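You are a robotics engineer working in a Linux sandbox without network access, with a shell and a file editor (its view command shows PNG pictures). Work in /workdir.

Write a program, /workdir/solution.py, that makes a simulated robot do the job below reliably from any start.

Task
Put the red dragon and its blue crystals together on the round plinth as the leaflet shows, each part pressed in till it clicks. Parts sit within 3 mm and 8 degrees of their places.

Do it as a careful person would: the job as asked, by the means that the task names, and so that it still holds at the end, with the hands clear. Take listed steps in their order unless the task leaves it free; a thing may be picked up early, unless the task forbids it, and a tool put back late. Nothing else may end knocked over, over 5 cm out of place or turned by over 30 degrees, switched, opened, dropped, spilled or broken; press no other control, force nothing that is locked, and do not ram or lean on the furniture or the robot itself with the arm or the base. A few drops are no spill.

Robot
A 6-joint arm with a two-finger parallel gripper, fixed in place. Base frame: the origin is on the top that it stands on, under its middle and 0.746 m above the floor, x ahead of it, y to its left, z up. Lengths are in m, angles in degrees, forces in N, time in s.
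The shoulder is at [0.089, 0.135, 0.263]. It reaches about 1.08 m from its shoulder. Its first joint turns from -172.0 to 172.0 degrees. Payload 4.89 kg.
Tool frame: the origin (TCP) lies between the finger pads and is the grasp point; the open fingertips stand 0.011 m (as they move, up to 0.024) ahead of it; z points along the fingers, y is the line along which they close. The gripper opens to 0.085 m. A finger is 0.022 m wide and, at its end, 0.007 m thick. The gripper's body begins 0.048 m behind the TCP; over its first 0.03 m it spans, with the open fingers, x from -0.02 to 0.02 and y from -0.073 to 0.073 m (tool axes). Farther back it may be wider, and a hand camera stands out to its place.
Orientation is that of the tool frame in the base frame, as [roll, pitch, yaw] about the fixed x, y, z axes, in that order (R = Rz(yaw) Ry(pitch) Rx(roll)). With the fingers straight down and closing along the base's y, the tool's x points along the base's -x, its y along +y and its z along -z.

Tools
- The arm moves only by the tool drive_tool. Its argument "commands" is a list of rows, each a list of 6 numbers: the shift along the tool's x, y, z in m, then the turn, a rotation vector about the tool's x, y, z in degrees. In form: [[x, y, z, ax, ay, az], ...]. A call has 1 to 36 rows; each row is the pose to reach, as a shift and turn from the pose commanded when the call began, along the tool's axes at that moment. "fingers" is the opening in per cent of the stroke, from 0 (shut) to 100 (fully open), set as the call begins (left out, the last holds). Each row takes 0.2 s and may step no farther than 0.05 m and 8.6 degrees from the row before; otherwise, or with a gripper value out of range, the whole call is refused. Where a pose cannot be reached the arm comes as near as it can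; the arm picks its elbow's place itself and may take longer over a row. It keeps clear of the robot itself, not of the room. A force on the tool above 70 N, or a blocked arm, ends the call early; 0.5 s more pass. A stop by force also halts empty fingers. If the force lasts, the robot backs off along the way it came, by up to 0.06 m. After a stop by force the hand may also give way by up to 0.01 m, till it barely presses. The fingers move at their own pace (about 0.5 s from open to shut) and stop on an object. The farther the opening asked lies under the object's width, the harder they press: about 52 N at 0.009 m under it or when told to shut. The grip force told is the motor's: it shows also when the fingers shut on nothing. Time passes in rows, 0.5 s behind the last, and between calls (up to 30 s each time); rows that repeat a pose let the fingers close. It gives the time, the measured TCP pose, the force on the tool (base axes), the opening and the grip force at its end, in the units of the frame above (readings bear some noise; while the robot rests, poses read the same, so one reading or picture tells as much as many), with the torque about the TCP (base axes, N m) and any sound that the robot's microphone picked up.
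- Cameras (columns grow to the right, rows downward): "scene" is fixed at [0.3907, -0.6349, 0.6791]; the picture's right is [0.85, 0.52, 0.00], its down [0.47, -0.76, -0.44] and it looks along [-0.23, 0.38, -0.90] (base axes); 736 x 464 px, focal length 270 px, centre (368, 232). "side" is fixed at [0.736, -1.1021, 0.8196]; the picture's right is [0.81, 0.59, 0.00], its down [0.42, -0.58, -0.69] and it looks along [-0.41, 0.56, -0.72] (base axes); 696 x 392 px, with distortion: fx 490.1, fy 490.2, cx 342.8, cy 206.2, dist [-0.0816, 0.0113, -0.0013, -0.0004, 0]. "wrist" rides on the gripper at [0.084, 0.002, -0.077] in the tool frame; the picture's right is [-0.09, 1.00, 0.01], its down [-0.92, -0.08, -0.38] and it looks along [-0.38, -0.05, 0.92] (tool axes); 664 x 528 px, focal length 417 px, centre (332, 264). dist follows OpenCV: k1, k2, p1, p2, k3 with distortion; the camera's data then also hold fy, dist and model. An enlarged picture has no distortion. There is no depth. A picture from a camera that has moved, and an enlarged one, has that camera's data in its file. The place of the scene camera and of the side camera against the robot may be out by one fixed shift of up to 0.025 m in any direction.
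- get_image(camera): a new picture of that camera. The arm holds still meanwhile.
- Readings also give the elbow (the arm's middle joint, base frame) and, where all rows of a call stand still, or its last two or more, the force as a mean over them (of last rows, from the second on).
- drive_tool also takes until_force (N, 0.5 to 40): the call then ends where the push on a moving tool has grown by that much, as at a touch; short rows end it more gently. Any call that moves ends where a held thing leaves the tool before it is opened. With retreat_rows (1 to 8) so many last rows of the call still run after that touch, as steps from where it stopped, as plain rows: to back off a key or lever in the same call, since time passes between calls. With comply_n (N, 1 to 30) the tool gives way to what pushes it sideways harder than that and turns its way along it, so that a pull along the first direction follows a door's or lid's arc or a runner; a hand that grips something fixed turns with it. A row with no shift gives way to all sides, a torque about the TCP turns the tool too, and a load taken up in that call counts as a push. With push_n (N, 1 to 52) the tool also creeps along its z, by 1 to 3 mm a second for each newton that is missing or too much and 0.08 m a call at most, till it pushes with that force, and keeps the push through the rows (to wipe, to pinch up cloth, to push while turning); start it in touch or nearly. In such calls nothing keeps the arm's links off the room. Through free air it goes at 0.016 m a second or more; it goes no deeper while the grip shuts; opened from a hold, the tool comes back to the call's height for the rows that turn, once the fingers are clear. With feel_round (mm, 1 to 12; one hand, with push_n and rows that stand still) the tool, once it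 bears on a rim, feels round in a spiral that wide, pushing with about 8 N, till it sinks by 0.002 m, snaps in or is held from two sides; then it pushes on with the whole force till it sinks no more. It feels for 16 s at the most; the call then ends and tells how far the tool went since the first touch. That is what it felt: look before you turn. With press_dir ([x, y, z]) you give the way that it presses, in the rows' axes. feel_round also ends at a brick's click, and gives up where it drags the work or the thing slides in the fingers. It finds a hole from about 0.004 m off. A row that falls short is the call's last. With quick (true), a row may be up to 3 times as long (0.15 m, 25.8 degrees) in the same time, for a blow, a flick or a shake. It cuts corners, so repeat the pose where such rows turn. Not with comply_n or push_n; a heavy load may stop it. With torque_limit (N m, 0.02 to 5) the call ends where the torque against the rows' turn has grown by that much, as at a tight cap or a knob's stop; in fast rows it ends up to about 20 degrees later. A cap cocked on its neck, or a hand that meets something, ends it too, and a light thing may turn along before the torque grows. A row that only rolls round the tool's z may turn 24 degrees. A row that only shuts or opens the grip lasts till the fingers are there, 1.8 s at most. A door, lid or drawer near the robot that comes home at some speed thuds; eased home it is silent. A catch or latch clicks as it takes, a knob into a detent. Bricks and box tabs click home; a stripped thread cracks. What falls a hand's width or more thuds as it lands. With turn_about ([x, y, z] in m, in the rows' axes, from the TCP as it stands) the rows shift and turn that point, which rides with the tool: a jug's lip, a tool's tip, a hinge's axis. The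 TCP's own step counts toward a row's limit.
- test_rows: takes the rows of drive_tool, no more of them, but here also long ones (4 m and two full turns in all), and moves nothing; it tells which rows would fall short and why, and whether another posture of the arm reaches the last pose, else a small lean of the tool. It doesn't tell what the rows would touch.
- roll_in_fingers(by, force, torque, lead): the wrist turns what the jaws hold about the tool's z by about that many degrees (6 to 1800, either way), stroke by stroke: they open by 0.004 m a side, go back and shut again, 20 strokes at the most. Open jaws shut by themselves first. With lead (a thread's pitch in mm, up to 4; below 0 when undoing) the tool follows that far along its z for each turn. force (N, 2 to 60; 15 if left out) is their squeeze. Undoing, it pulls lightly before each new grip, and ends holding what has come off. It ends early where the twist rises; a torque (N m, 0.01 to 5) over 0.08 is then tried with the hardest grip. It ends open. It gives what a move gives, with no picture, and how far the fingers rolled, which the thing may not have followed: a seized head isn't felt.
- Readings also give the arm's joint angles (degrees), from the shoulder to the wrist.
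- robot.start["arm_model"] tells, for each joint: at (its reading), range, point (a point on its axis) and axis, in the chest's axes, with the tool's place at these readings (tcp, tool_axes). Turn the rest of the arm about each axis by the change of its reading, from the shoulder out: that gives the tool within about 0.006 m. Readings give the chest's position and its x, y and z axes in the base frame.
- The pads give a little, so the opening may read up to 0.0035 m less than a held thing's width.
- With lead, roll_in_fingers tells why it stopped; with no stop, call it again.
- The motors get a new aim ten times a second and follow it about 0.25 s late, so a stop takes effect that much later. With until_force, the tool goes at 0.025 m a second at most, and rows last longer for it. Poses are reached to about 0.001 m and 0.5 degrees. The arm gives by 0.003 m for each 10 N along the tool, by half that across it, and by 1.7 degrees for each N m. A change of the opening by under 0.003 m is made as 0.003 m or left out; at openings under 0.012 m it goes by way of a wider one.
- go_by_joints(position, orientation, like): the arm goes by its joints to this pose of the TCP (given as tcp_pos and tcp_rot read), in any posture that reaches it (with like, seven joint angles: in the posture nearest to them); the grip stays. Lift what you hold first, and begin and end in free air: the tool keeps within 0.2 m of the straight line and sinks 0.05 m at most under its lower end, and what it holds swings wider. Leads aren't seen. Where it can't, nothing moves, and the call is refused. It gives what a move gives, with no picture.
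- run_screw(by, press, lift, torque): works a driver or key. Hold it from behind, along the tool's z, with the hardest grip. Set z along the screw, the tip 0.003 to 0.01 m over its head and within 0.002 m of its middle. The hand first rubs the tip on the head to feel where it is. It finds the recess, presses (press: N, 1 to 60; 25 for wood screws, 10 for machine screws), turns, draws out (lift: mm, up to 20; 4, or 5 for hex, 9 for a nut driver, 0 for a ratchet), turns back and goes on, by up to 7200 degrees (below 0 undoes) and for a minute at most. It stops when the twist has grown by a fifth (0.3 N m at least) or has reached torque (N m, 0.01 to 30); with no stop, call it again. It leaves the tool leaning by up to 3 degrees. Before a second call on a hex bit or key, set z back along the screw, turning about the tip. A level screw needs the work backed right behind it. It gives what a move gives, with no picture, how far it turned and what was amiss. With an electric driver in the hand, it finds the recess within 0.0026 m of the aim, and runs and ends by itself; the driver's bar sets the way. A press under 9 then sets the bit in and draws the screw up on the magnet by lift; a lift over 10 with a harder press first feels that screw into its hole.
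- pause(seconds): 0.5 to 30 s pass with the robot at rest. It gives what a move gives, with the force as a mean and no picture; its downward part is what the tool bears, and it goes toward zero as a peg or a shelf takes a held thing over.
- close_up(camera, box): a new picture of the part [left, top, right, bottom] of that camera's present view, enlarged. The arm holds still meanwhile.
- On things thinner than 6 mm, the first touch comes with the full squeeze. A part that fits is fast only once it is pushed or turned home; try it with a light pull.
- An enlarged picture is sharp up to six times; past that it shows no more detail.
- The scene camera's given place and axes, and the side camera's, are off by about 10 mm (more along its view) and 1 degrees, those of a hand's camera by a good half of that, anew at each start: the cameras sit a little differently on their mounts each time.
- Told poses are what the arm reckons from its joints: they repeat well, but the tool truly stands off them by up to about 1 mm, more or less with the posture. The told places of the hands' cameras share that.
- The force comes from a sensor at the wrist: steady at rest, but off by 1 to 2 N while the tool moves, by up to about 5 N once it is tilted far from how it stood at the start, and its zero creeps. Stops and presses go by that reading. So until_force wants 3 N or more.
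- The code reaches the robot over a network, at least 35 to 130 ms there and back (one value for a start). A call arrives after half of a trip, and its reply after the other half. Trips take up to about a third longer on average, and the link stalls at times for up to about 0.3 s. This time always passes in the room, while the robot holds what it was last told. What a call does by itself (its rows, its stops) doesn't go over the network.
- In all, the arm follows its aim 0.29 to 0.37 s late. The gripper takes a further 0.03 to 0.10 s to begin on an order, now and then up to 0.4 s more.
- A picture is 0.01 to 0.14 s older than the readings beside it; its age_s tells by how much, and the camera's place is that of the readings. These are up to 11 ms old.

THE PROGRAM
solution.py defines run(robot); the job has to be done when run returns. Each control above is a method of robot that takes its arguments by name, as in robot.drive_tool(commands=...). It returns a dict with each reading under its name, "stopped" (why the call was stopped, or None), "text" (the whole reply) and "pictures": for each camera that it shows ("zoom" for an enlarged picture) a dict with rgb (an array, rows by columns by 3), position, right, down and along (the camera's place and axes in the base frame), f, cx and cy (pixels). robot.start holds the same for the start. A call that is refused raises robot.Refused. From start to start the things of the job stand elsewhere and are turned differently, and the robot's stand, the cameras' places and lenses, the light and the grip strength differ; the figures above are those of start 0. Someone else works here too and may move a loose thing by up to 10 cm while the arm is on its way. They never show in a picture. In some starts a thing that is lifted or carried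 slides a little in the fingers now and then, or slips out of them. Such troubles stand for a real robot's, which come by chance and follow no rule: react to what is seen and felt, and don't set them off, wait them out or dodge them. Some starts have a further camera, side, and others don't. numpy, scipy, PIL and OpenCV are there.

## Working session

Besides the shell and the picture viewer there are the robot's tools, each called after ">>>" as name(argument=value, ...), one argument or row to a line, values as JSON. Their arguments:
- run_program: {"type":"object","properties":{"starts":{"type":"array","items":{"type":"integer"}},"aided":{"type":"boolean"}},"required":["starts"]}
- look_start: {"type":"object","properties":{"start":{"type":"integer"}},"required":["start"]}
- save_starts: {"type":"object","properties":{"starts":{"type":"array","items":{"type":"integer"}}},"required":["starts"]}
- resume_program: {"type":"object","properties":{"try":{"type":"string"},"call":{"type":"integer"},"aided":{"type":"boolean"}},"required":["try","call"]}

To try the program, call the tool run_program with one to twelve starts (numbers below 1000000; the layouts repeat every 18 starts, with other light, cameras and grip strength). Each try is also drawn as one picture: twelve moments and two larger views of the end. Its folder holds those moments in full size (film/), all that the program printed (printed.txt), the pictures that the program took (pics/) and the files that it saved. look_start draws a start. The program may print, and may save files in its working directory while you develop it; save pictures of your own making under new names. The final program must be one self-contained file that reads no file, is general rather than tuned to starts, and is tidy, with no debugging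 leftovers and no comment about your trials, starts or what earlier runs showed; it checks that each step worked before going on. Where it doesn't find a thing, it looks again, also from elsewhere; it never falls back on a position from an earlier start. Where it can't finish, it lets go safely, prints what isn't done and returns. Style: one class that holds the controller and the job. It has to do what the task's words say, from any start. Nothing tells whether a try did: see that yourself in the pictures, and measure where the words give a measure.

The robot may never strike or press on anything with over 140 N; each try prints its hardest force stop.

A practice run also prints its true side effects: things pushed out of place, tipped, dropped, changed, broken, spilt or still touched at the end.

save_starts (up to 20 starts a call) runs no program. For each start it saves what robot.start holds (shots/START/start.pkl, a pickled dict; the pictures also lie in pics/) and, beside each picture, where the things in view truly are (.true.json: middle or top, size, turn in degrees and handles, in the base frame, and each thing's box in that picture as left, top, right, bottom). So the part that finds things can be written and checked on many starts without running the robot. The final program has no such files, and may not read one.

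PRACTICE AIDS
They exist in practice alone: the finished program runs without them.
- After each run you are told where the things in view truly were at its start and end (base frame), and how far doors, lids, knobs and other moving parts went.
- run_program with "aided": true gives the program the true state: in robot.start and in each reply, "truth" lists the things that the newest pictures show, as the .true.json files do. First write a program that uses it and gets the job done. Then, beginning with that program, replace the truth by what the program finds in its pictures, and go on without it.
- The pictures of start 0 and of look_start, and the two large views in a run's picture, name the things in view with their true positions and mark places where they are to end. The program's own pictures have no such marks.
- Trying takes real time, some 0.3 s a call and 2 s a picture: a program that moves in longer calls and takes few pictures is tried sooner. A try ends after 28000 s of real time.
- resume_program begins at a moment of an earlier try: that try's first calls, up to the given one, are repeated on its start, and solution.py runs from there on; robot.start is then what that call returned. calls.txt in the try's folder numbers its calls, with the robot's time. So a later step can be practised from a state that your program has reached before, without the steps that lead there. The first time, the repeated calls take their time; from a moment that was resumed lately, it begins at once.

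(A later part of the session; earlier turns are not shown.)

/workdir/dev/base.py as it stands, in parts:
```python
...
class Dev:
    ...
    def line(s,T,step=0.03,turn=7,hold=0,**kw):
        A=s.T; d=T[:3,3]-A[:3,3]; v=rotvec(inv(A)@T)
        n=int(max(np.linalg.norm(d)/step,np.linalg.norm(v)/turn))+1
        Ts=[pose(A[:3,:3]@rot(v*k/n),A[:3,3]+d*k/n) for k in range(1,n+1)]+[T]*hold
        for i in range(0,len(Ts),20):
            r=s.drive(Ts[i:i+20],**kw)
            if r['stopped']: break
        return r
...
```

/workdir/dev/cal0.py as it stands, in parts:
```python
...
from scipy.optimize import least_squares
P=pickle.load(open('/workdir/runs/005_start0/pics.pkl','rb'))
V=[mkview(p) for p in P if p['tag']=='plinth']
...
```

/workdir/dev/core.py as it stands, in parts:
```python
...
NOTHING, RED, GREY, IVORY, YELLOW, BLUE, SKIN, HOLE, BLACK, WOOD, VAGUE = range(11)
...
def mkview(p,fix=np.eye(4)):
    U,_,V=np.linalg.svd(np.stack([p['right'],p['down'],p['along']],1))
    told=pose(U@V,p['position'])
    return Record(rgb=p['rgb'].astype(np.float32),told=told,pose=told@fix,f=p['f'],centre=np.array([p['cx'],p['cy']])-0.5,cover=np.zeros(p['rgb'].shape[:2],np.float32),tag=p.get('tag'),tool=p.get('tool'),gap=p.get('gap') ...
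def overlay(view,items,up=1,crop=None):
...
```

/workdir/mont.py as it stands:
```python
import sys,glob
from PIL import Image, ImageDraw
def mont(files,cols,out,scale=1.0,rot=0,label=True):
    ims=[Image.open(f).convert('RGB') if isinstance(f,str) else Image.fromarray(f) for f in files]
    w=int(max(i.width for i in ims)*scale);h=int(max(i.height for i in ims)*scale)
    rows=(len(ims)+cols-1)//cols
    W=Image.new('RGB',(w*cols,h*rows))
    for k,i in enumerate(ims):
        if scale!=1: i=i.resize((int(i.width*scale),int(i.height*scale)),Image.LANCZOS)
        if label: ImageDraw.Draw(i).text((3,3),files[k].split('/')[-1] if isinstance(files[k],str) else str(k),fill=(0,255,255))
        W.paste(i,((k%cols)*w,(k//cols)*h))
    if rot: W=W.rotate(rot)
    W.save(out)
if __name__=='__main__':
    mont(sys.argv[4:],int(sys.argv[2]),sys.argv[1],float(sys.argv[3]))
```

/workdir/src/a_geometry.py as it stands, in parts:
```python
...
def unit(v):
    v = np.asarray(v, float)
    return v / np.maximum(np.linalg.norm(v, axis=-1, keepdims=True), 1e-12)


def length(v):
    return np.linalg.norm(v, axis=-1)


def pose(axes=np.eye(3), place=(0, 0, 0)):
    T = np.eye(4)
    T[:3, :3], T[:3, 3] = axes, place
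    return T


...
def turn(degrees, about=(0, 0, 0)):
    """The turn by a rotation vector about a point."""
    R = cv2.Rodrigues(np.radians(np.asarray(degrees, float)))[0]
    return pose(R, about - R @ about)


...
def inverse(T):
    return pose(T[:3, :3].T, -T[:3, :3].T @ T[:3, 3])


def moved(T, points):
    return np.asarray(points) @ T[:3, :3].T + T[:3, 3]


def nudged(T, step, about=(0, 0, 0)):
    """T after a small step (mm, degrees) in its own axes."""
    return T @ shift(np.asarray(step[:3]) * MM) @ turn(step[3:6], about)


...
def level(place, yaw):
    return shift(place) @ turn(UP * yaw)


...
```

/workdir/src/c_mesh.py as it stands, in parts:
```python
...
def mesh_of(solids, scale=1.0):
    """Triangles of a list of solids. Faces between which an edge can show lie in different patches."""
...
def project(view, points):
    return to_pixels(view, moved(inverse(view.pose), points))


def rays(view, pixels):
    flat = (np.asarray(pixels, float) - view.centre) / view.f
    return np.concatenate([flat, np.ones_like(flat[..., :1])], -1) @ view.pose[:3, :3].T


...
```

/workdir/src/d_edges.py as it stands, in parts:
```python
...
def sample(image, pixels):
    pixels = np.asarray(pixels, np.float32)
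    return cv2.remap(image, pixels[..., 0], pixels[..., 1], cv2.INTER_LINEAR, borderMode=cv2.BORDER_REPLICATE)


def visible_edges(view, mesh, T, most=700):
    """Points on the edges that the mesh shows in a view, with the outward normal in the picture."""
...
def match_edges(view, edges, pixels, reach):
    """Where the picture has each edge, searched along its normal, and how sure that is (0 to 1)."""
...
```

```bash
cd /workdir/dev && cat > tri0.py <<'EOF'
from core import *
P=pickle.load(open('/workdir/runs/005_start0/pics.pkl','rb'))
FIX=nudged(np.eye(4),[-0.66,1.68,-0.63,-0.285,0.042,0.043])
def views(n): return [mkview(p,FIX) for p in P if p['tag']==n]
def tri(V,o,cols=3,sc=1,k0=0):
    A=np.zeros((3,3));b=np.zeros(3)
    for k,u in o.items():
        u=np.array(u)/sc-[(k+k0)%cols*528-68,(k+k0)//cols*528]; d=unit(rays(V[k],u)); M=np.eye(3)-np.outer(d,d); A+=M; b+=M@V[k].pose[:3,3]
    return np.linalg.solve(A,b)
def grid(v,T,ax,lim,off=0,s=8):
    a=np.arange(lim[0],lim[1],1/s);b=np.arange(lim[3],lim[2],-1/s);A,B=np.meshgrid(a,b)
    X=np.full(A.shape+(3,),float(off));X[...,ax[0]]=A;X[...,ax[1]]=B
    im=sample(v.rgb,project(v,moved(T,X*MM))).astype(np.uint8); o=im.copy()
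    for x in range(lim[0],lim[1],10): cv2.line(o,(int((x-lim[0])*s),0),(int((x-lim[0])*s),9999),(0,255,255)); cv2.putText(im,str(x),(int((x-lim[0])*s)+2,12),0,0.45,(255,255,255))
    for y in range(lim[2],lim[3],10): cv2.line(o,(0,int((lim[3]-y)*s)),(9999,int((lim[3]-y)*s)),(0,255,255)); cv2.putText(im,str(y),(2,int((lim[3]-y)*s)-2),0,0.45,(255,255,255))
    return (im*0.75+o*0.25).astype(np.uint8)
def best(V,T,axis): return max(V,key=lambda v:abs(unit(v.pose[:3,3]-T[:3,3])@T[:3,axis]))
if __name__=='__main__':
  POSE={}
  V=views('head')
  K=dict(hu={0:(392,392),1:(809,457),2:(1229,427),3:(68,843),4:(616,757),5:(1237,758),7:(947,1251),8:(1501,1399)},
  hl={0:(417,385),1:(823,435),2:(1223,372),4:(594,717),5:(1209,660),7:(961,1190),8:(1525,1320)},
  hb={0:(302,307),1:(785,330),3:(200,788),4:(738,763),7:(848,1302),8:(1385,1357)},
  eye={0:(269,234),1:(809,258),2:(1342,286),3:(274,798),4:(790,817),6:(241,1317),7:(773,1315),8:(1312,1327)},
  nose={0:(243,108),1:(865,123),2:(1453,190),3:(391,823),4:(858,875),6:(160,1388),7:(657,1291),8:(1210,1217)},
  peg={0:(161,328),1:(658,246),2:(1214,173),3:(241,641),4:(858,657),5:(1450,728),6:(390,1353)},
  ct={0:(257,368),1:(719,355),2:(1215,322),3:(164,733),4:(752,711),6:(361,1266),7:(899,1359),8:(1385,1418)},
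  cb={0:(251,330),1:(733,320),2:(1245,297),3:(202,735),4:(773,731),6:(334,1287),7:(863,1353)},
  jaw={0:(203,138),1:(808,117),2:(1417,157),3:(391,767),4:(890,836),6:(207,1408),7:(678,1335)},
  brow={0:(288,236),3:(263,812),6:(234,1301),7:(778,1298),8:(1325,1318)},
  col={1:(700,267),2:(1235,218),3:(225,686),4:(817,690),6:(363,1323)},
  t1={0:(203,118),1:(827,110),3:(403,785)},t2={0:(206,137),1:(817,130),3:(383,779)},t3={0:(210,165),1:(803,156),3:(358,769)},t4={0:(215,195),1:(787,183),3:(331,761)})
  X={k:tri(V,o) for k,o in K.items()}
  x=unit(np.cross(X['nose']-X['peg'],(X['hu']+X['hl'])/2-X['peg']))*-1
  z=X['col']-X['peg']; z=unit(z-x*(x@z)); T=pose(np.c_[x,np.cross(z,x),z],X['col']); POSE['head']=T
  for k in X: print(k,np.round(moved(inverse(T),X[k])*1000,1))
  ims=[grid(best(V,T,0),T,(1,2),(-50,40,-20,50))]
  V=views('body')
  K=dict(f={0:(418,146),1:(984,305),2:(1450,407),3:(171,968),4:(626,909),5:(1128,735),6:(158,1190)},r={0:(90,180),1:(713,128),2:(1390,218),3:(450,855),4:(905,942),5:(1322,983),6:(152,1483)},
   n={4:(711,664),3:(120,717),6:(405,1215),0:(377,368)},w={4:(815,726),3:(200,693),6:(387,1323),0:(284,376)},t={4:(923,745),3:(340,666),0:(153,342)})
  X={k:tri(V,o) for k,o in K.items()}
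  y=unit(X['r']-X['f']); h=unit(np.cross(y,UP)); h*=np.sign(h@(X['n']-X['f'])); z=h*np.cos(np.radians(8.5))-UP*np.sin(np.radians(8.5)); x=np.cross(y,z)
  T=pose(np.c_[x,y,z],(X['r']+X['f'])/2-x*np.sign(x[2])*0.0275-z*0.005); POSE['body']=T
  for k in X: print(k,np.round(moved(inverse(T),X[k])*1000,1))
  ims+=[grid(best(V,T,0),T,(1,2),(-70,60,-10,80),o*np.sign(x[2]),6) for o in (0,20)]
  V=views('neck')
  K=dict(peg={0:(428,268),1:(832,143),2:(1455,152),3:(191,645),4:(638,715),6:(179,1436),7:(810,1464)},col={0:(367,258),1:(819,187),2:(1403,187),3:(217,694),4:(696,738),5:(1222,808),6:(210,1387),7:(804,1403)},
   p1={0:(268,267),1:(797,293),2:(1320,250),3:(260,795),4:(786,783),5:(1316,817),6:(263,1327),7:(793,1313)},p4={0:(107,252),1:(762,393),2:(1194,339),3:(328,917),4:(932,845),5:(1473,774),6:(352,1197),7:(776,1150)})
  X={k:tri(V,o) for k,o in K.items()}
  z=unit(X['col']-X['peg']); x=-unit(np.cross(X['p1']-X['col'],z)); T=pose(np.c_[x,np.cross(z,x),z],X['col']); POSE['neck']=T
  for k in X: print(k,np.round(moved(inverse(T),X[k])*1000,1))
  V=views('tail')
  K=dict(peg={0:(94,250),1:(585,324),2:(1094,264),3:(1592,259)},col={0:(101,232),1:(578,303),2:(1078,256),3:(1569,260)},j={0:(116,203),1:(574,268),2:(1052,250),3:(1532,258)},
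    s1={0:(153,167),1:(575,215),3:(1480,249)},s2={0:(180,170),1:(597,201),3:(1473,226)},s3={0:(207,178),1:(624,192),3:(1469,199)},s4={0:(233,191),1:(653,187),3:(1467,172)},s5={0:(259,205),1:(681,181),3:(1463,145)},
    e={0:(337,203),1:(718,111),2:(1055,138),3:(1390,124)},tip={0:(351,158),1:(695,68),2:(1006,134),3:(1344,141)},m={0:(295,234),1:(722,180),2:(1105,150),3:(1480,113)})
  X={k:tri(V,o,4,0.8) for k,o in K.items()}
  z=unit(X['col']-X['peg']); y=X['s3']-X['s1']; y=unit(y-z*(y@z)); T=pose(np.c_[np.cross(y,z),y,z],X['col']); POSE['tail']=T
  for k in X: print(k,np.round(moved(inverse(T),X[k])*1000,1))
  V=views('wing')
  K=dict(root={1:(684,912),2:(1029,893),3:(1380,928)},knob={0:(255,1136),1:(679,1011),2:(1038,1031),3:(1408,1077)},claw={0:(254,1160),2:(1040,1052),3:(1406,1103)},
    t1={0:(185,1097),1:(612,1159),2:(1076,1162),3:(1516,1171)},t2={1:(568,1167),3:(1571,1121)},t3={1:(577,1095),3:(1544,1043)},t4={1:(618,1016),3:(1475,987)})
  K['t1']={1:(612,1159),3:(1516,1171)}
  X={k:tri(V,o,4,0.8,8) for k,o in K.items()}
  T=level(X['root'],-90)@turn([0,2,0]); POSE['wing']=T; print(X['root'])
  for k in X: print(k,np.round(moved(inverse(T),X[k])*1000,1))
  ims+=[grid(V[3],T,(0,2),(-20,130,-10,110),0,5)]
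  V=views('crystal')
  K=dict(tip={0:(255,488),1:(751,548),2:(1187,626),3:(1567,716)},a={0:(115,722),1:(495,655),2:(920,677),3:(1349,558)},b={0:(221,757),1:(556,736),3:(1409,626)})
  X={k:tri(V,o,4,0.8,4) for k,o in K.items()}
  z=unit(X['tip']-[0.377,-0.507,0.005]); x=unit(np.cross(UP,z)); POSE['crystal']=pose(np.c_[x,np.cross(z,x),z],X['tip']-z*0.05)
  POSE['plinth']=level([0.149,-0.537,-0.006],158)
  pickle.dump(POSE,open('pose0.pkl','wb'))
  mont(ims,2,'../v/a.png')
EOF
python3 tri0.py
```

```text
hu [ 9.1 18.5 38.1]
hl [-10.7  18.   38. ]
hb [ 5.2  0.2 21.3]
eye [  8.1 -14.2  18.5]
nose [ -0.8 -41.   13.8]
peg [-0.8  0.  -9.7]
ct [10.6 10.4 13.5]
cb [ 8.6  3.4 12.2]
jaw [  0.2 -36.9   3.9]
brow [  6.4 -13.6  21.3]
col [0. 0. 0.]
t1 [  4.1 -39.4   6.7]
t2 [  4.2 -35.3   6.9]
t3 [  4.3 -29.7   7. ]
t4 [  4.5 -23.7   7.2]
f [ 27.5 -40.9   5. ]
r [27.5 40.9  5. ]
n [  3.  -29.1  73.2]
w [15.3 -1.9 68.6]
t [ 2.3 34.5 58.6]
peg [-0.   0.  -9.7]
col [0. 0. 0.]
p1 [  0.  -10.   13.6]
p4 [  0.2 -14.   38.1]
peg [-0.   0.  -8.1]
col [0. 0. 0.]
j [ 4.   1.5 13.3]
s1 [ 5.7  7.7 31.7]
s2 [ 5.8 16.8 33.8]
s3 [ 5.7 27.  34.3]
s4 [ 7.8 37.3 33.4]
s5 [11.4 47.2 32.9]
e [38.8 60.1 51.1]
tip [42.  56.1 65.7]
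m [21.8 58.7 28.5]
[ 0.1732 -0.7566  0.0207]
root [0. 0. 0.]
knob [12.9 -0.3 66.5]
claw [10.9  1.3 78.3]
t1 [64.  -3.6 97.6]
t2 [105.3  -8.5  68. ]
t3 [ 97.7 -11.2  26.6]
t4 [55.6 -7.8  8.9]
```

View /workdir/v/a.png

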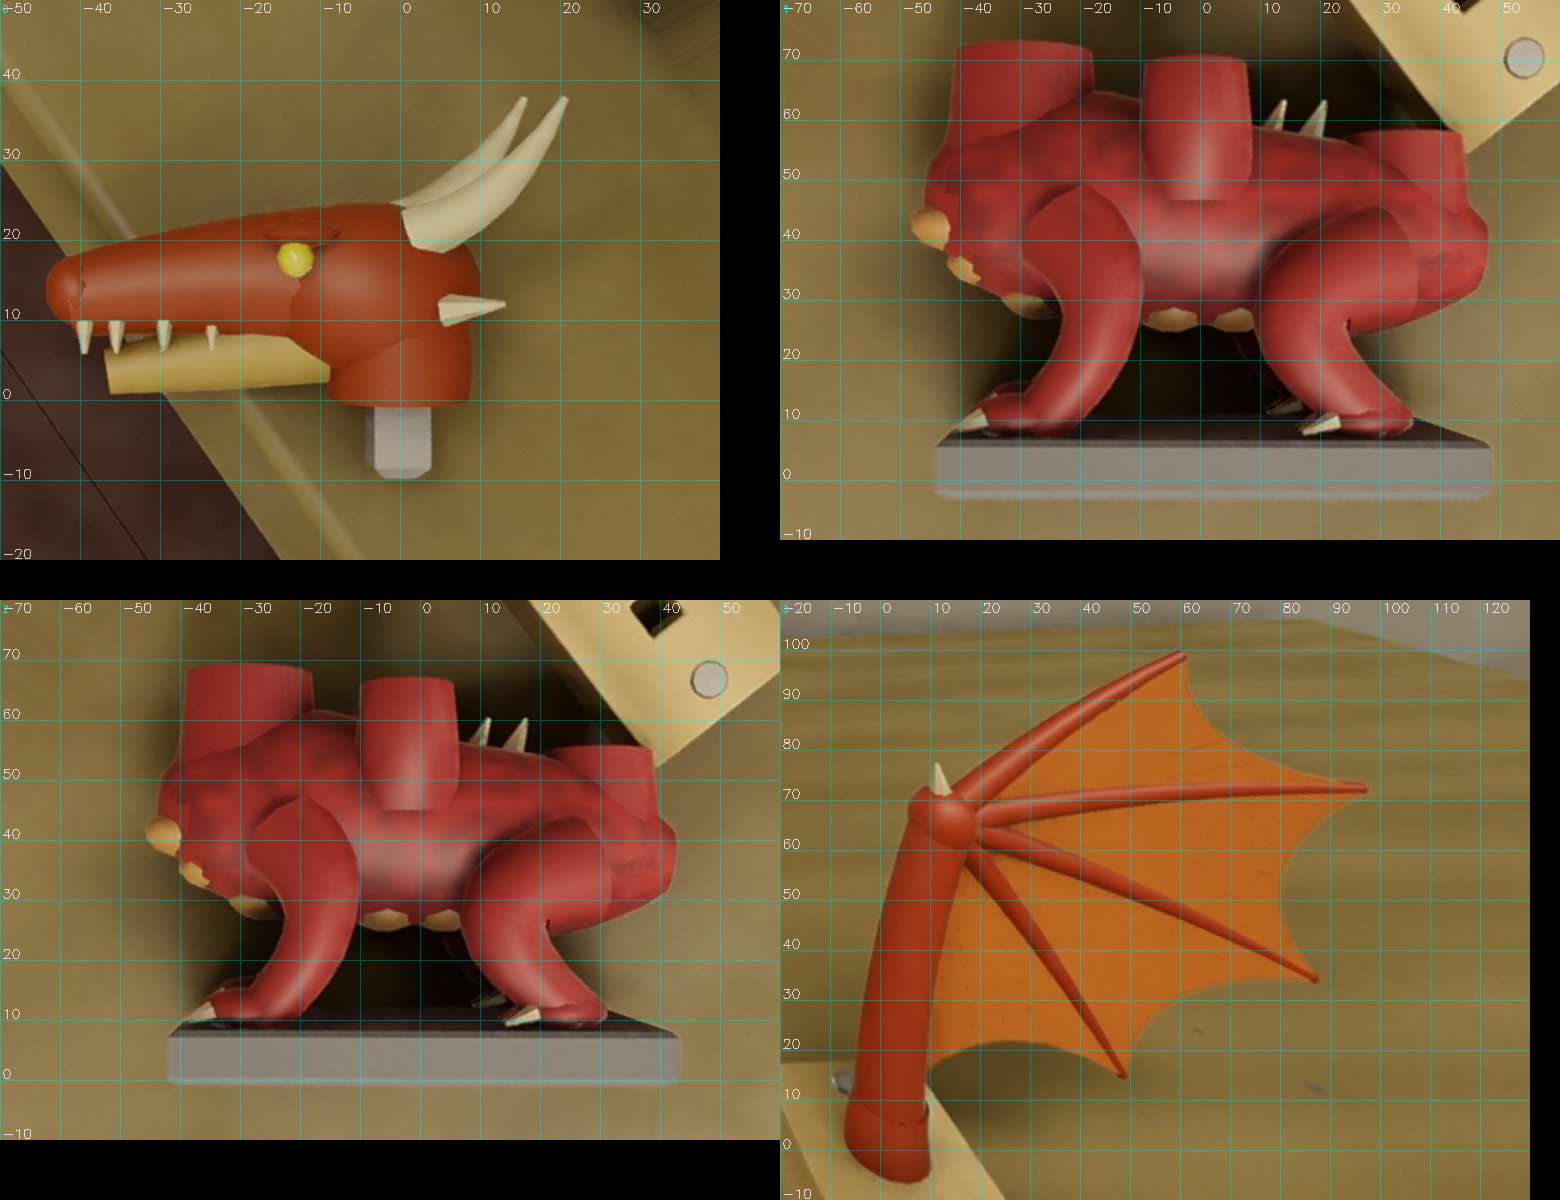

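```bash
cd /workdir/dev && cat > spec.py <<'EOF'
from core import *
ONE,BOTH=(1,),(1,-1)
class Par:
    def __init__(s): s.v={}; s.init={}; s.used=[]
    def __call__(s,n,x):
        if n not in s.v: s.v[n]=float(x)
        s.init[n]=float(x); s.used.append(n); return s.v[n]
    def f(s,n,rows): return [[s(f'{n}.{i}.{j}',x) if type(x) is float else (x[0] if type(x) is tuple else x) for j,x in enumerate(r)] for i,r in enumerate(rows)]
def peg(p):
    h=p('peg.h',3.75);L=p('peg.L',9.6);c=p('peg.c',1.5);t=p('peg.t',2.4)
    return ('block',GREY,ONE,[[0,0,-L,t,t],[0,0,c-L,h,h],[0,0,0,h,h]])
def hole(x,y,z,hx,hy): return [[x,y,z-0.5,hx,hy],[x,y,z+0.02,hx,hy]]
def spec(n,p):
    if n=='plinth':
        z=p('pl.z',27);a=p('pl.a',48.8);b=p('pl.b',61.5);r=p('pl.r',85.5);h=p('pl.h',16);c=p('pl.c',0.8)
        return [('disc',BLACK,ONE,[[0,0,0,89],[0,0,p('pl.h1',4),89],[0,0,p('pl.h2',8),r],[0,0,h,r]]),
          ('block',GREY,ONE,[[0,0,h,a,b],[0,0,z,a,b]]),
          ('block',HOLE,ONE,hole(0,p('pl.by',8),z,p('pl.bx',27.9),p('pl.bh',41.8))),
          ('block',HOLE,ONE,hole(p('pl.cx',35),p('pl.cy',-48.8),z,p('pl.ch',11.1),p('pl.ch',11.1))),
          ('block',VAGUE,BOTH,[[60,0,h,11.5,55],[58,0,z+1.5,10,53]]),
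          ('block',VAGUE,ONE,[[0,71,h,38,8],[0,71,z-2,36,6]]),('block',VAGUE,ONE,[[0,-71,h,38,8],[0,-71,z-2,36,6]])]
    if n=='crystal':
        h=p('cr.h',10.8);h0=p('cr.h0',9.8);h1=p('cr.h1',9.8);r=p('cr.r',5.5);d=p('cr.d',5.5);d1=p('cr.d1',7);d2=p('cr.d2',7.8);r2=p('cr.r2',3);z1=p('cr.z1',30);z2=p('cr.z2',35)
        side=lambda x,y:[[x*d,y*d,17,r2],[x*d1,y*d1,z1,r2],[x*d2,y*d2,z2,0.1]]
        return [('block',GREY,ONE,[[0,0,0,h0,h0],[0,0,p('cr.za',1),h,h],[0,0,p('cr.zb',16),h,h],[0,0,p('cr.zc',18),h1,h1]]),
          ('cone',BLUE,ONE,[[0,0,17,r],[0,0,p('cr.z3',42),r],[0,0,p('cr.z4',50),0.1]]),
          ('cone',BLUE,BOTH,side(1,0)),('cone',BLUE,ONE,side(0,1)),('cone',BLUE,ONE,side(0,-1))]
    if n=='neck':
        y=p('ne.y',-6);z=p('ne.z',46);hh=p('hole.h',4)
        return [peg(p),('stack',RED,ONE,p.f('ne.s',[[0,0,0,12.],[0,-0.5,(z*.25,),11.],[0,-3.,(z*.5,),10.3],[0,-5.5,(z*.75,),9.8],[0,(y,),(z,),9.5]])),
          ('block',HOLE,ONE,hole(0,y,z,hh,hh))]+\
          [('ball',YELLOW,ONE,p.f(f'ne.p{k}',[[0,-7.5-k*1.4,13.6+8.2*k,(p('ne.rx',7),),(p('ne.ry',3.5),),(p('ne.rz',4),)]])) for k in range(4)]+\
          [('cone',IVORY,ONE,p.f(f'ne.k{k}',[[0,9.5-1.6*k,8.+7.8*k,(p('ne.kr',1.9),)],[0,14.5-1.6*k,10.+7.8*k,(0.2,)]])) for k in range(5)]
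    if n=='head':
        return [peg(p),('stack',RED,ONE,p.f('he.c',[[0,0,0,8.8],[0,0.,10,8.8]])),('ball',RED,ONE,p.f('he.b',[[0,-3.5,14.,10.5,13.,10.5]])),
          ('tube',RED,ONE,p.f('he.s',[[0,-8,16.,8.,8.],[0,-25,15.,6.5,6.5],[0,-41.,13.6,4.6,4.6]])),('ball',RED,ONE,p.f('he.n',[[0,-41.,13.6,4.6,3.8,4.2]])),
          ('tube',YELLOW,ONE,p.f('he.j',[[0,-7,6.5,5.5,4.],[0,-22,5.,4.8,3.5],[0,-37.,3.7,3.8,2.8]])),
          ('tube',IVORY,BOTH,p.f('he.h',[[5.,1.,21.5,3.2],[7.,10.,26.,2.4],[10.,18.3,38.,0.4]])),
          ('cone',IVORY,BOTH,p.f('he.k',[[9.,3.4,12.2,1.7],[11.2,10.6,13.5,(0.2,)]])),
          ('ball',YELLOW,BOTH,p.f('he.e',[[8.3,-14.2,18.5,2.1,2.1,2.1]])),('ball',RED,BOTH,p.f('he.w',[[6.8,-13.6,21.3,2.7,4.6,1.6]]))]+\
          [('cone',IVORY,BOTH,p.f(f'he.t{k}',[[4.2,y,10.5,1.],[4.4,y,6.7,(0.2,)]])) for k,y in enumerate([-39.4,-35.3,-29.7,-23.7])]
    if n=='tail':
        return [peg(p),('stack',RED,ONE,p.f('ta.c',[[0,0,0,9.5],[0.5,1.,14.,8.5]])),
          ('tube',RED,ONE,p.f('ta.s',[[1.,1.5,13.,8.8],[3.,8.,22.5,8.],[4.,20.,26.,7.],[6.,35.,26.,6.],[12.,50.,26.5,5.],[23.,60.,30.,4.],[34.,63.,39.,3.],[38.8,60.,51.,2.]])),
          ('cone',IVORY,ONE,p.f('ta.t',[[38.8,60.,50.,1.5],[39.8,59.,55.,3.3],[42.,56.,66.,(0.1,)]]))]+\
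          [('cone',IVORY,ONE,p.f(f'ta.k{k}',[[x-1,y-1,z-5,(p('ta.kr',1.6),)],[x,y,z,(0.2,)]])) for k,(x,y,z) in enumerate([[5.7,7.7,31.7],[5.8,16.8,33.8],[5.7,27.,34.3],[7.8,37.3,33.4],[11.4,47.2,32.9]])]
    if n in('wing','wing2'):
        K=[12.9,0.3,66.5];tips=np.array([[64,3.6,97.6],[105.3,8.5,68],[97.7,11.2,26.6],[55.6,7.8,8.9],[7,2,13]])
        mid=[[76,5.8,77.5],[88,8.6,46.],[68,8.4,25.5],[29,4.5,19.5]]
        out=[peg(p),('stack',RED,ONE,p.f('wi.c',[[0,0,0,8.8],[0.5,0.,9.,8.]])),('tube',RED,ONE,p.f('wi.a',[[0.5,0.,7,7.3],[4.5,0.,37,6.8],[12.9,0.3,66,5.8]])),
          ('ball',RED,ONE,p.f('wi.k',[K+[7.,7.,7.]])),('cone',IVORY,ONE,p.f('wi.w',[[12.,0.,71,2.],[10.9,-1.3,79.,(0.2,)]]))]
        kk=out[3][3][0][:3]; ring=[kk]
        for k in range(5):
            t=p.f(f'wi.t{k}',[list(map(float,tips[k]))])[0]; ring.append(t)
            if k<4:
                m=(np.array(kk)+t)/2+[p(f'wi.m{k}{j}',[0,0,2][j]) for j in range(3)]
                out.append(('tube',RED,ONE,[kk+[p(f'wi.r{k}0',3)],list(m)+[p(f'wi.r{k}1',2.3)],t+[p(f'wi.r{k}2',1)]]))
                a,b,c=tips[k],np.array(mid[k]),tips[k+1]
                ring+=p.f(f'wi.e{k}',[list(map(float,a*(1-u)*(1-2*u)+4*u*(1-u)*b+c*u*(2*u-1))) for u in (0.25,0.5,0.75)])
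        out.append(('sheet',SKIN,ONE,ring))
        return [(a,b,(-1,) if n=='wing' else ONE,d) for a,b,c,d in out]
    if n=='body':
        a=p('bo.a',27.5);b=p('bo.b',41.2);c=p('bo.c',1);c2=p('bo.c2',1);hh=p('hole.h',4)
        ny,nz,wx,wy,wz,ty,tz=p('bo.ny',-29.1),p('bo.nz',73),p('bo.wx',14),p('bo.wy',-1.9),p('bo.wz',68.6),p('bo.ty',34.5),p('bo.tz',58.6)
        return [('block',GREY,ONE,[[0,0,0,a-c,b-c],[0,0,p('bo.z1',1.2),a,b],[0,0,p('bo.z2',8),a,b],[0,0,p('bo.z3',9.5),a-c2,b-c2]]),
          ('tube',RED,ONE,p.f('bo.t',[[0,-45.,46.,7.,7.],[0,-38,45.,14.,14.],[0,-20,45.5,18.,18.],[0,2,43.,17.,17.],[0,24,41.,15.5,15.5],[0,40,39.,11.,11.],[0,47.,38.,6.,6.]])),
          ('stack',RED,ONE,p.f('bo.n',[[0,-28.,50,13.],[0,(ny,),(nz,),11.8]])),('stack',RED,BOTH,p.f('bo.w',[[9.,-1.9,46,8.8],[12.,-1.9,58,8.8],[(wx,),(wy,),(wz,),8.2]])),
          ('stack',RED,ONE,p.f('bo.s',[[0,34.5,43,10.],[0,(ty,),(tz,),9.2]])),
          ('block',HOLE,ONE,hole(0,ny,nz,hh,hh)),('block',HOLE,BOTH,hole(wx,wy,wz,hh,hh)),('block',HOLE,ONE,hole(0,ty,tz,hh,hh)),
          ('tube',RED,BOTH,p.f('bo.f',[[14.,-24.,44.,8.5],[18.,-17.5,32.,7.],[19.5,-20.,20.,5.5],[20.,-27.,12.,4.5]])),
          ('tube',RED,BOTH,p.f('bo.h',[[13.,31.,35.,10.],[18.,17.,29.,8.],[20.,15.,20.,6.],[20.5,25.,12.,4.5]])),
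          ('ball',RED,BOTH,p.f('bo.p',[[20.,-29.5,12.,5.5,7.,3.3]])),('ball',RED,BOTH,p.f('bo.q',[[20.5,24.,12.,5.5,7.,3.3]])),
          ('cone',IVORY,ONE,p.f('bo.k1',[[0,11.,58.,2.],[0,13.,63.5,(0.2,)]])),('cone',IVORY,ONE,p.f('bo.k2',[[0,17.5,57.,2.],[0,20.,63.5,(0.2,)]]))]+\
          [('ball',YELLOW,ONE,p.f(f'bo.y{k}',[[0,y,z,10.,4.,3.]])) for k,(y,z) in enumerate([(-45.,42.),(-39.5,36.),(-29.,30.),(-5.,27.5),(5.,27.5)])]
def load():
    p=Par()
    if os.path.exists('/workdir/dev/par.pkl'): p.v=pickle.load(open('/workdir/dev/par.pkl','rb'))
    return p
def store(p,keys):
    q=load(); q.v.update({k:p.v[k] for k in keys}); pickle.dump(q.v,open('/workdir/dev/par.pkl','wb'))
def shape_jac(mesh,e,dV):
    def bary(f):
        t=mesh.points[mesh.faces[f]]; n=unit(np.cross(t[:,1]-t[:,0],t[:,2]-t[:,0]))
        s=np.linalg.solve(np.stack([t[:,1]-t[:,0],t[:,2]-t[:,0],n],2),(e.points-t[:,0])[...,None])[...,0]
        w=np.c_[1-s[:,0]-s[:,1],s[:,:2]].clip(0,1); w/=w.sum(1,keepdims=True)
        return np.einsum('nk,nkdp->ndp',w,dV[mesh.faces[f]]),n,abs(s[:,2])
    A,nA,_=bary(e.faces[:,0]); B,nB,dB=bary(np.where(e.faces[:,1]<0,e.faces[:,0],e.faces[:,1]))
    t=np.cross(nA,nB); c=(e.faces[:,1]>=0)&(dB<0.3*MM)&(length(t)>0.25)&(e.colours!=HOLE).all(1)
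    if c.any():
        M=np.stack([nA,nB,unit(t)],1)[c]; r=np.stack([np.einsum('nd,ndp->np',nA[c],A[c]),np.einsum('nd,ndp->np',nB[c],B[c]),0*A[c][:,0]],1)
        A[c]=np.linalg.solve(M,r)
    return A
def fit(n,p,insts,reaches,free=lambda k:True,cal=False,scale_sd=1e-6,off_sd=0.5,sd=3.0,damp=1.0):
    """insts: Record(views,T,scale,fix)"""
    p.used=[]; spec(n,p); keys=[k for k in dict.fromkeys(p.used) if free(k)]; K=len(keys)
    for I in insts:
        for v in I.views:
            if not hasattr(v,'off'): v.off=np.zeros(2)
        if not hasattr(I,'s0'): I.s0=I.scale
    for reach in reaches:
        mesh=mesh_of(spec(n,p)); dV=np.zeros(mesh.points.shape+(K,))
        for j,k in enumerate(keys):
            p.v[k]+=1e-5; dV[...,j]=(mesh_of(spec(n,p)).points-mesh.points)/1e-5; p.v[k]-=1e-5
        N=K+sum(13+2*len(I.views) for I in insts); H=np.zeros((N,N)); g=np.zeros(N); o=K; stats=[]
        H[range(K),range(K)]+=1/sd**2+damp/reach**2*30; g[:K]+=[(p.init[k]-p.v[k])/sd**2 for k in keys]
        for I in insts:
            I.o=o; m=Record(**vars(mesh)); m.points=mesh.points*I.scale
            pr=np.r_[[1e-2]*6,1/(scale_sd*100)**2,(1/np.array([5,5,5,.6,.6,.6])**2 if cal else [1e9]*6)]
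            if n=='plinth': pr[3:5]=1e9
            H[range(o,o+13),range(o,o+13)]+=pr; g[o+6]+=(I.s0/I.scale-1)*100*pr[6]
            if cal: g[o+7:o+13]-=I.fix*pr[7:]
            st=[]
            for vi,v in enumerate(I.views):
                oo=o+13+2*vi; H[[oo,oo+1],[oo,oo+1]]+=1/off_sd**2; g[oo:oo+2]-=v.off/off_sd**2
                v.pose=nudged(v.told,I.fix+np.r_[v.off,0,0,0,0]); e=visible_edges(v,m,I.T,1500)
                if len(e.points)<10: continue
                u=project(v,moved(I.T,e.points)); rp=max(2.5,reach*MM/e.pixel); tgt,w=match_edges(v,e,u,rp); r=((tgt-u)*e.normals).sum(1)
                def f(x):
                    vv=Record(f=v.f,centre=v.centre,pose=nudged(v.told,I.fix+x[7:13]+np.r_[v.off+x[13:],0,0,0,0]))
                    return (project(vv,moved(nudged(I.T,x[:6]),e.points*(1+x[6]/100)))*e.normals).sum(1)
                J=np.stack([(f(d*1e-3)-f(d*0))/1e-3 for d in np.eye(15)],1)
                G=np.stack([((project(v,moved(I.T,e.points+d*1e-6))-u)*e.normals).sum(1)/1e-6 for d in np.eye(3)],1)
                J=np.c_[np.einsum('nd,ndp->np',G,shape_jac(m,e,dV*I.scale)),J] if K else J
                W=w/(1+(r/(0.25*rp))**2)*0.2; idx=np.r_[0:K,o:o+13,oo,oo+1]
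                H[np.ix_(idx,idx)]+=J.T@(J*W[:,None]); g[idx]+=J.T@(W*r); st.append([np.median(abs(r[w>0.3]))*e.pixel*1000 if (w>0.3).any() else 1,np.mean((w>0.2)&(abs(r)<1.5))])
            I.stat=np.mean(st,0); o+=13+2*len(I.views)
        x=np.linalg.solve(H,g)
        for j,k in enumerate(keys): p.v[k]+=x[j]
        for I in insts:
            o=I.o; I.T=nudged(I.T,x[o:o+6]); I.scale*=1+x[o+6]/100; I.fix=I.fix+x[o+7:o+13]
            for vi,v in enumerate(I.views): v.off=v.off+x[o+13+2*vi:][:2]; v.pose=nudged(v.told,I.fix+np.r_[v.off,0,0,0,0])
    print(n,'median mm, inliers',np.mean([I.stat for I in insts],0))
    return keys
EOF
cat > fit0.py <<'EOF'
from spec import *
from tri0 import *
POSE=pickle.load(open('pose0.pkl','rb')); p=Par(); fix=np.array([-0.66,1.68,-0.63,-0.285,0.042,0.043]); ims=[]
POSE['wing']=POSE['wing']@turn([0,0,180]); out={}
for n in ['plinth','crystal','neck','head','tail','wing','body']:
    I=Record(views=views(n),T=POSE[n],scale=1.0,fix=fix)
    if n!='tail': fit(n,p,[I],[4,3,2],free=lambda k:False)
    keys=fit(n,p,[I],[4,3,3,2,2,2,1.5,1.5,1,1,1,.6,.6,.4,.4],cal=n=='plinth',off_sd=0.2 if n=='plinth' else 1,free=lambda k:not k.startswith('peg') or n=='neck')
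    fix=I.fix; print(fix,np.array([v.off for v in I.views]).T.round(2)); store(p,keys); out[n]=I.T
    ims+=[overlay(v,[(mesh_of(spec(n,p)),I.T)],crop=440) for v in (I.views[1],I.views[4 if n!='wing' else 3])]
pickle.dump(out,open('pose0b.pkl','wb')); mont(ims,4,'../v/a.png')
EOF
time python3 fit0.py
```

```text
plinth median mm, inliers [0.7406 0.4042]
plinth median mm, inliers [0.2026 0.8597]
[ -0.7064   4.1753 -15.424    0.2585   0.0954  -0.3648] [[ 0.03  0.13 -0.15  0.05  0.1   0.06  0.01 -0.24]
 [-0.13  0.05 -0.15  0.03  0.02  0.07  0.06  0.04]]
crystal median mm, inliers [0.3227 0.3352]
crystal median mm, inliers [0.0921 0.8025]
[ -0.7064   4.1753 -15.424    0.2585   0.0954  -0.3648] [[-0.63 -1.2  -0.72 -0.44  0.43  0.57  1.04  0.69]
 [ 0.89  0.27 -0.06 -1.   -0.54 -0.02  0.17  0.89]]
neck median mm, inliers [0.1469 0.6901]
neck median mm, inliers [0.0711 0.9079]
[ -0.7064   4.1753 -15.424    0.2585   0.0954  -0.3648] [[ 0.02 -0.14  0.02 -0.22 -0.03  0.07  0.21  0.21]
 [-0.33 -0.15 -0.54 -0.15  0.27  0.14  0.09  0.16]]
head median mm, inliers [0.3646 0.4201]
head median mm, inliers [0.0963 0.9126]
[ -0.7064   4.1753 -15.424    0.2585   0.0954  -0.3648] [[ 0.02 -0.03 -0.01 -0.27 -0.19  0.09 -0.02  0.12 -0.01]
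 [ 0.18  0.5   0.6   0.15  0.27  0.36  0.22  0.61  0.99]]
tail median mm, inliers [0.1453 0.8678]
[ -0.7064   4.1753 -15.424    0.2585   0.0954  -0.3648] [[-0.36  0.02 -0.21  0.22  0.05 -0.01 -0.28 -0.37]
 [ 1.02  0.55  1.15  0.52  0.3   1.08  0.61  0.25]]
wing median mm, inliers [0.5185 0.5123]
wing median mm, inliers [0.1227 0.9261]
[ -0.7064   4.1753 -15.424    0.2585   0.0954  -0.3648] [[-0.06  0.82  0.61 -0.04 -0.9 ]
 [ 1.98  0.79  0.7   1.78  0.64]]
body median mm, inliers [0.57   0.3687]
body median mm, inliers [0.164  0.8611]
[ -0.7064   4.1753 -15.424    0.2585   0.0954  -0.3648] [[ 0.08  0.15 -0.09 -0.31  0.03  0.07  0.07]
 [ 0.4   1.12  2.1   1.38  2.   -0.04  0.86]]
real	1m3.204s
user	1m26.347s
sys	0m1.407s
```

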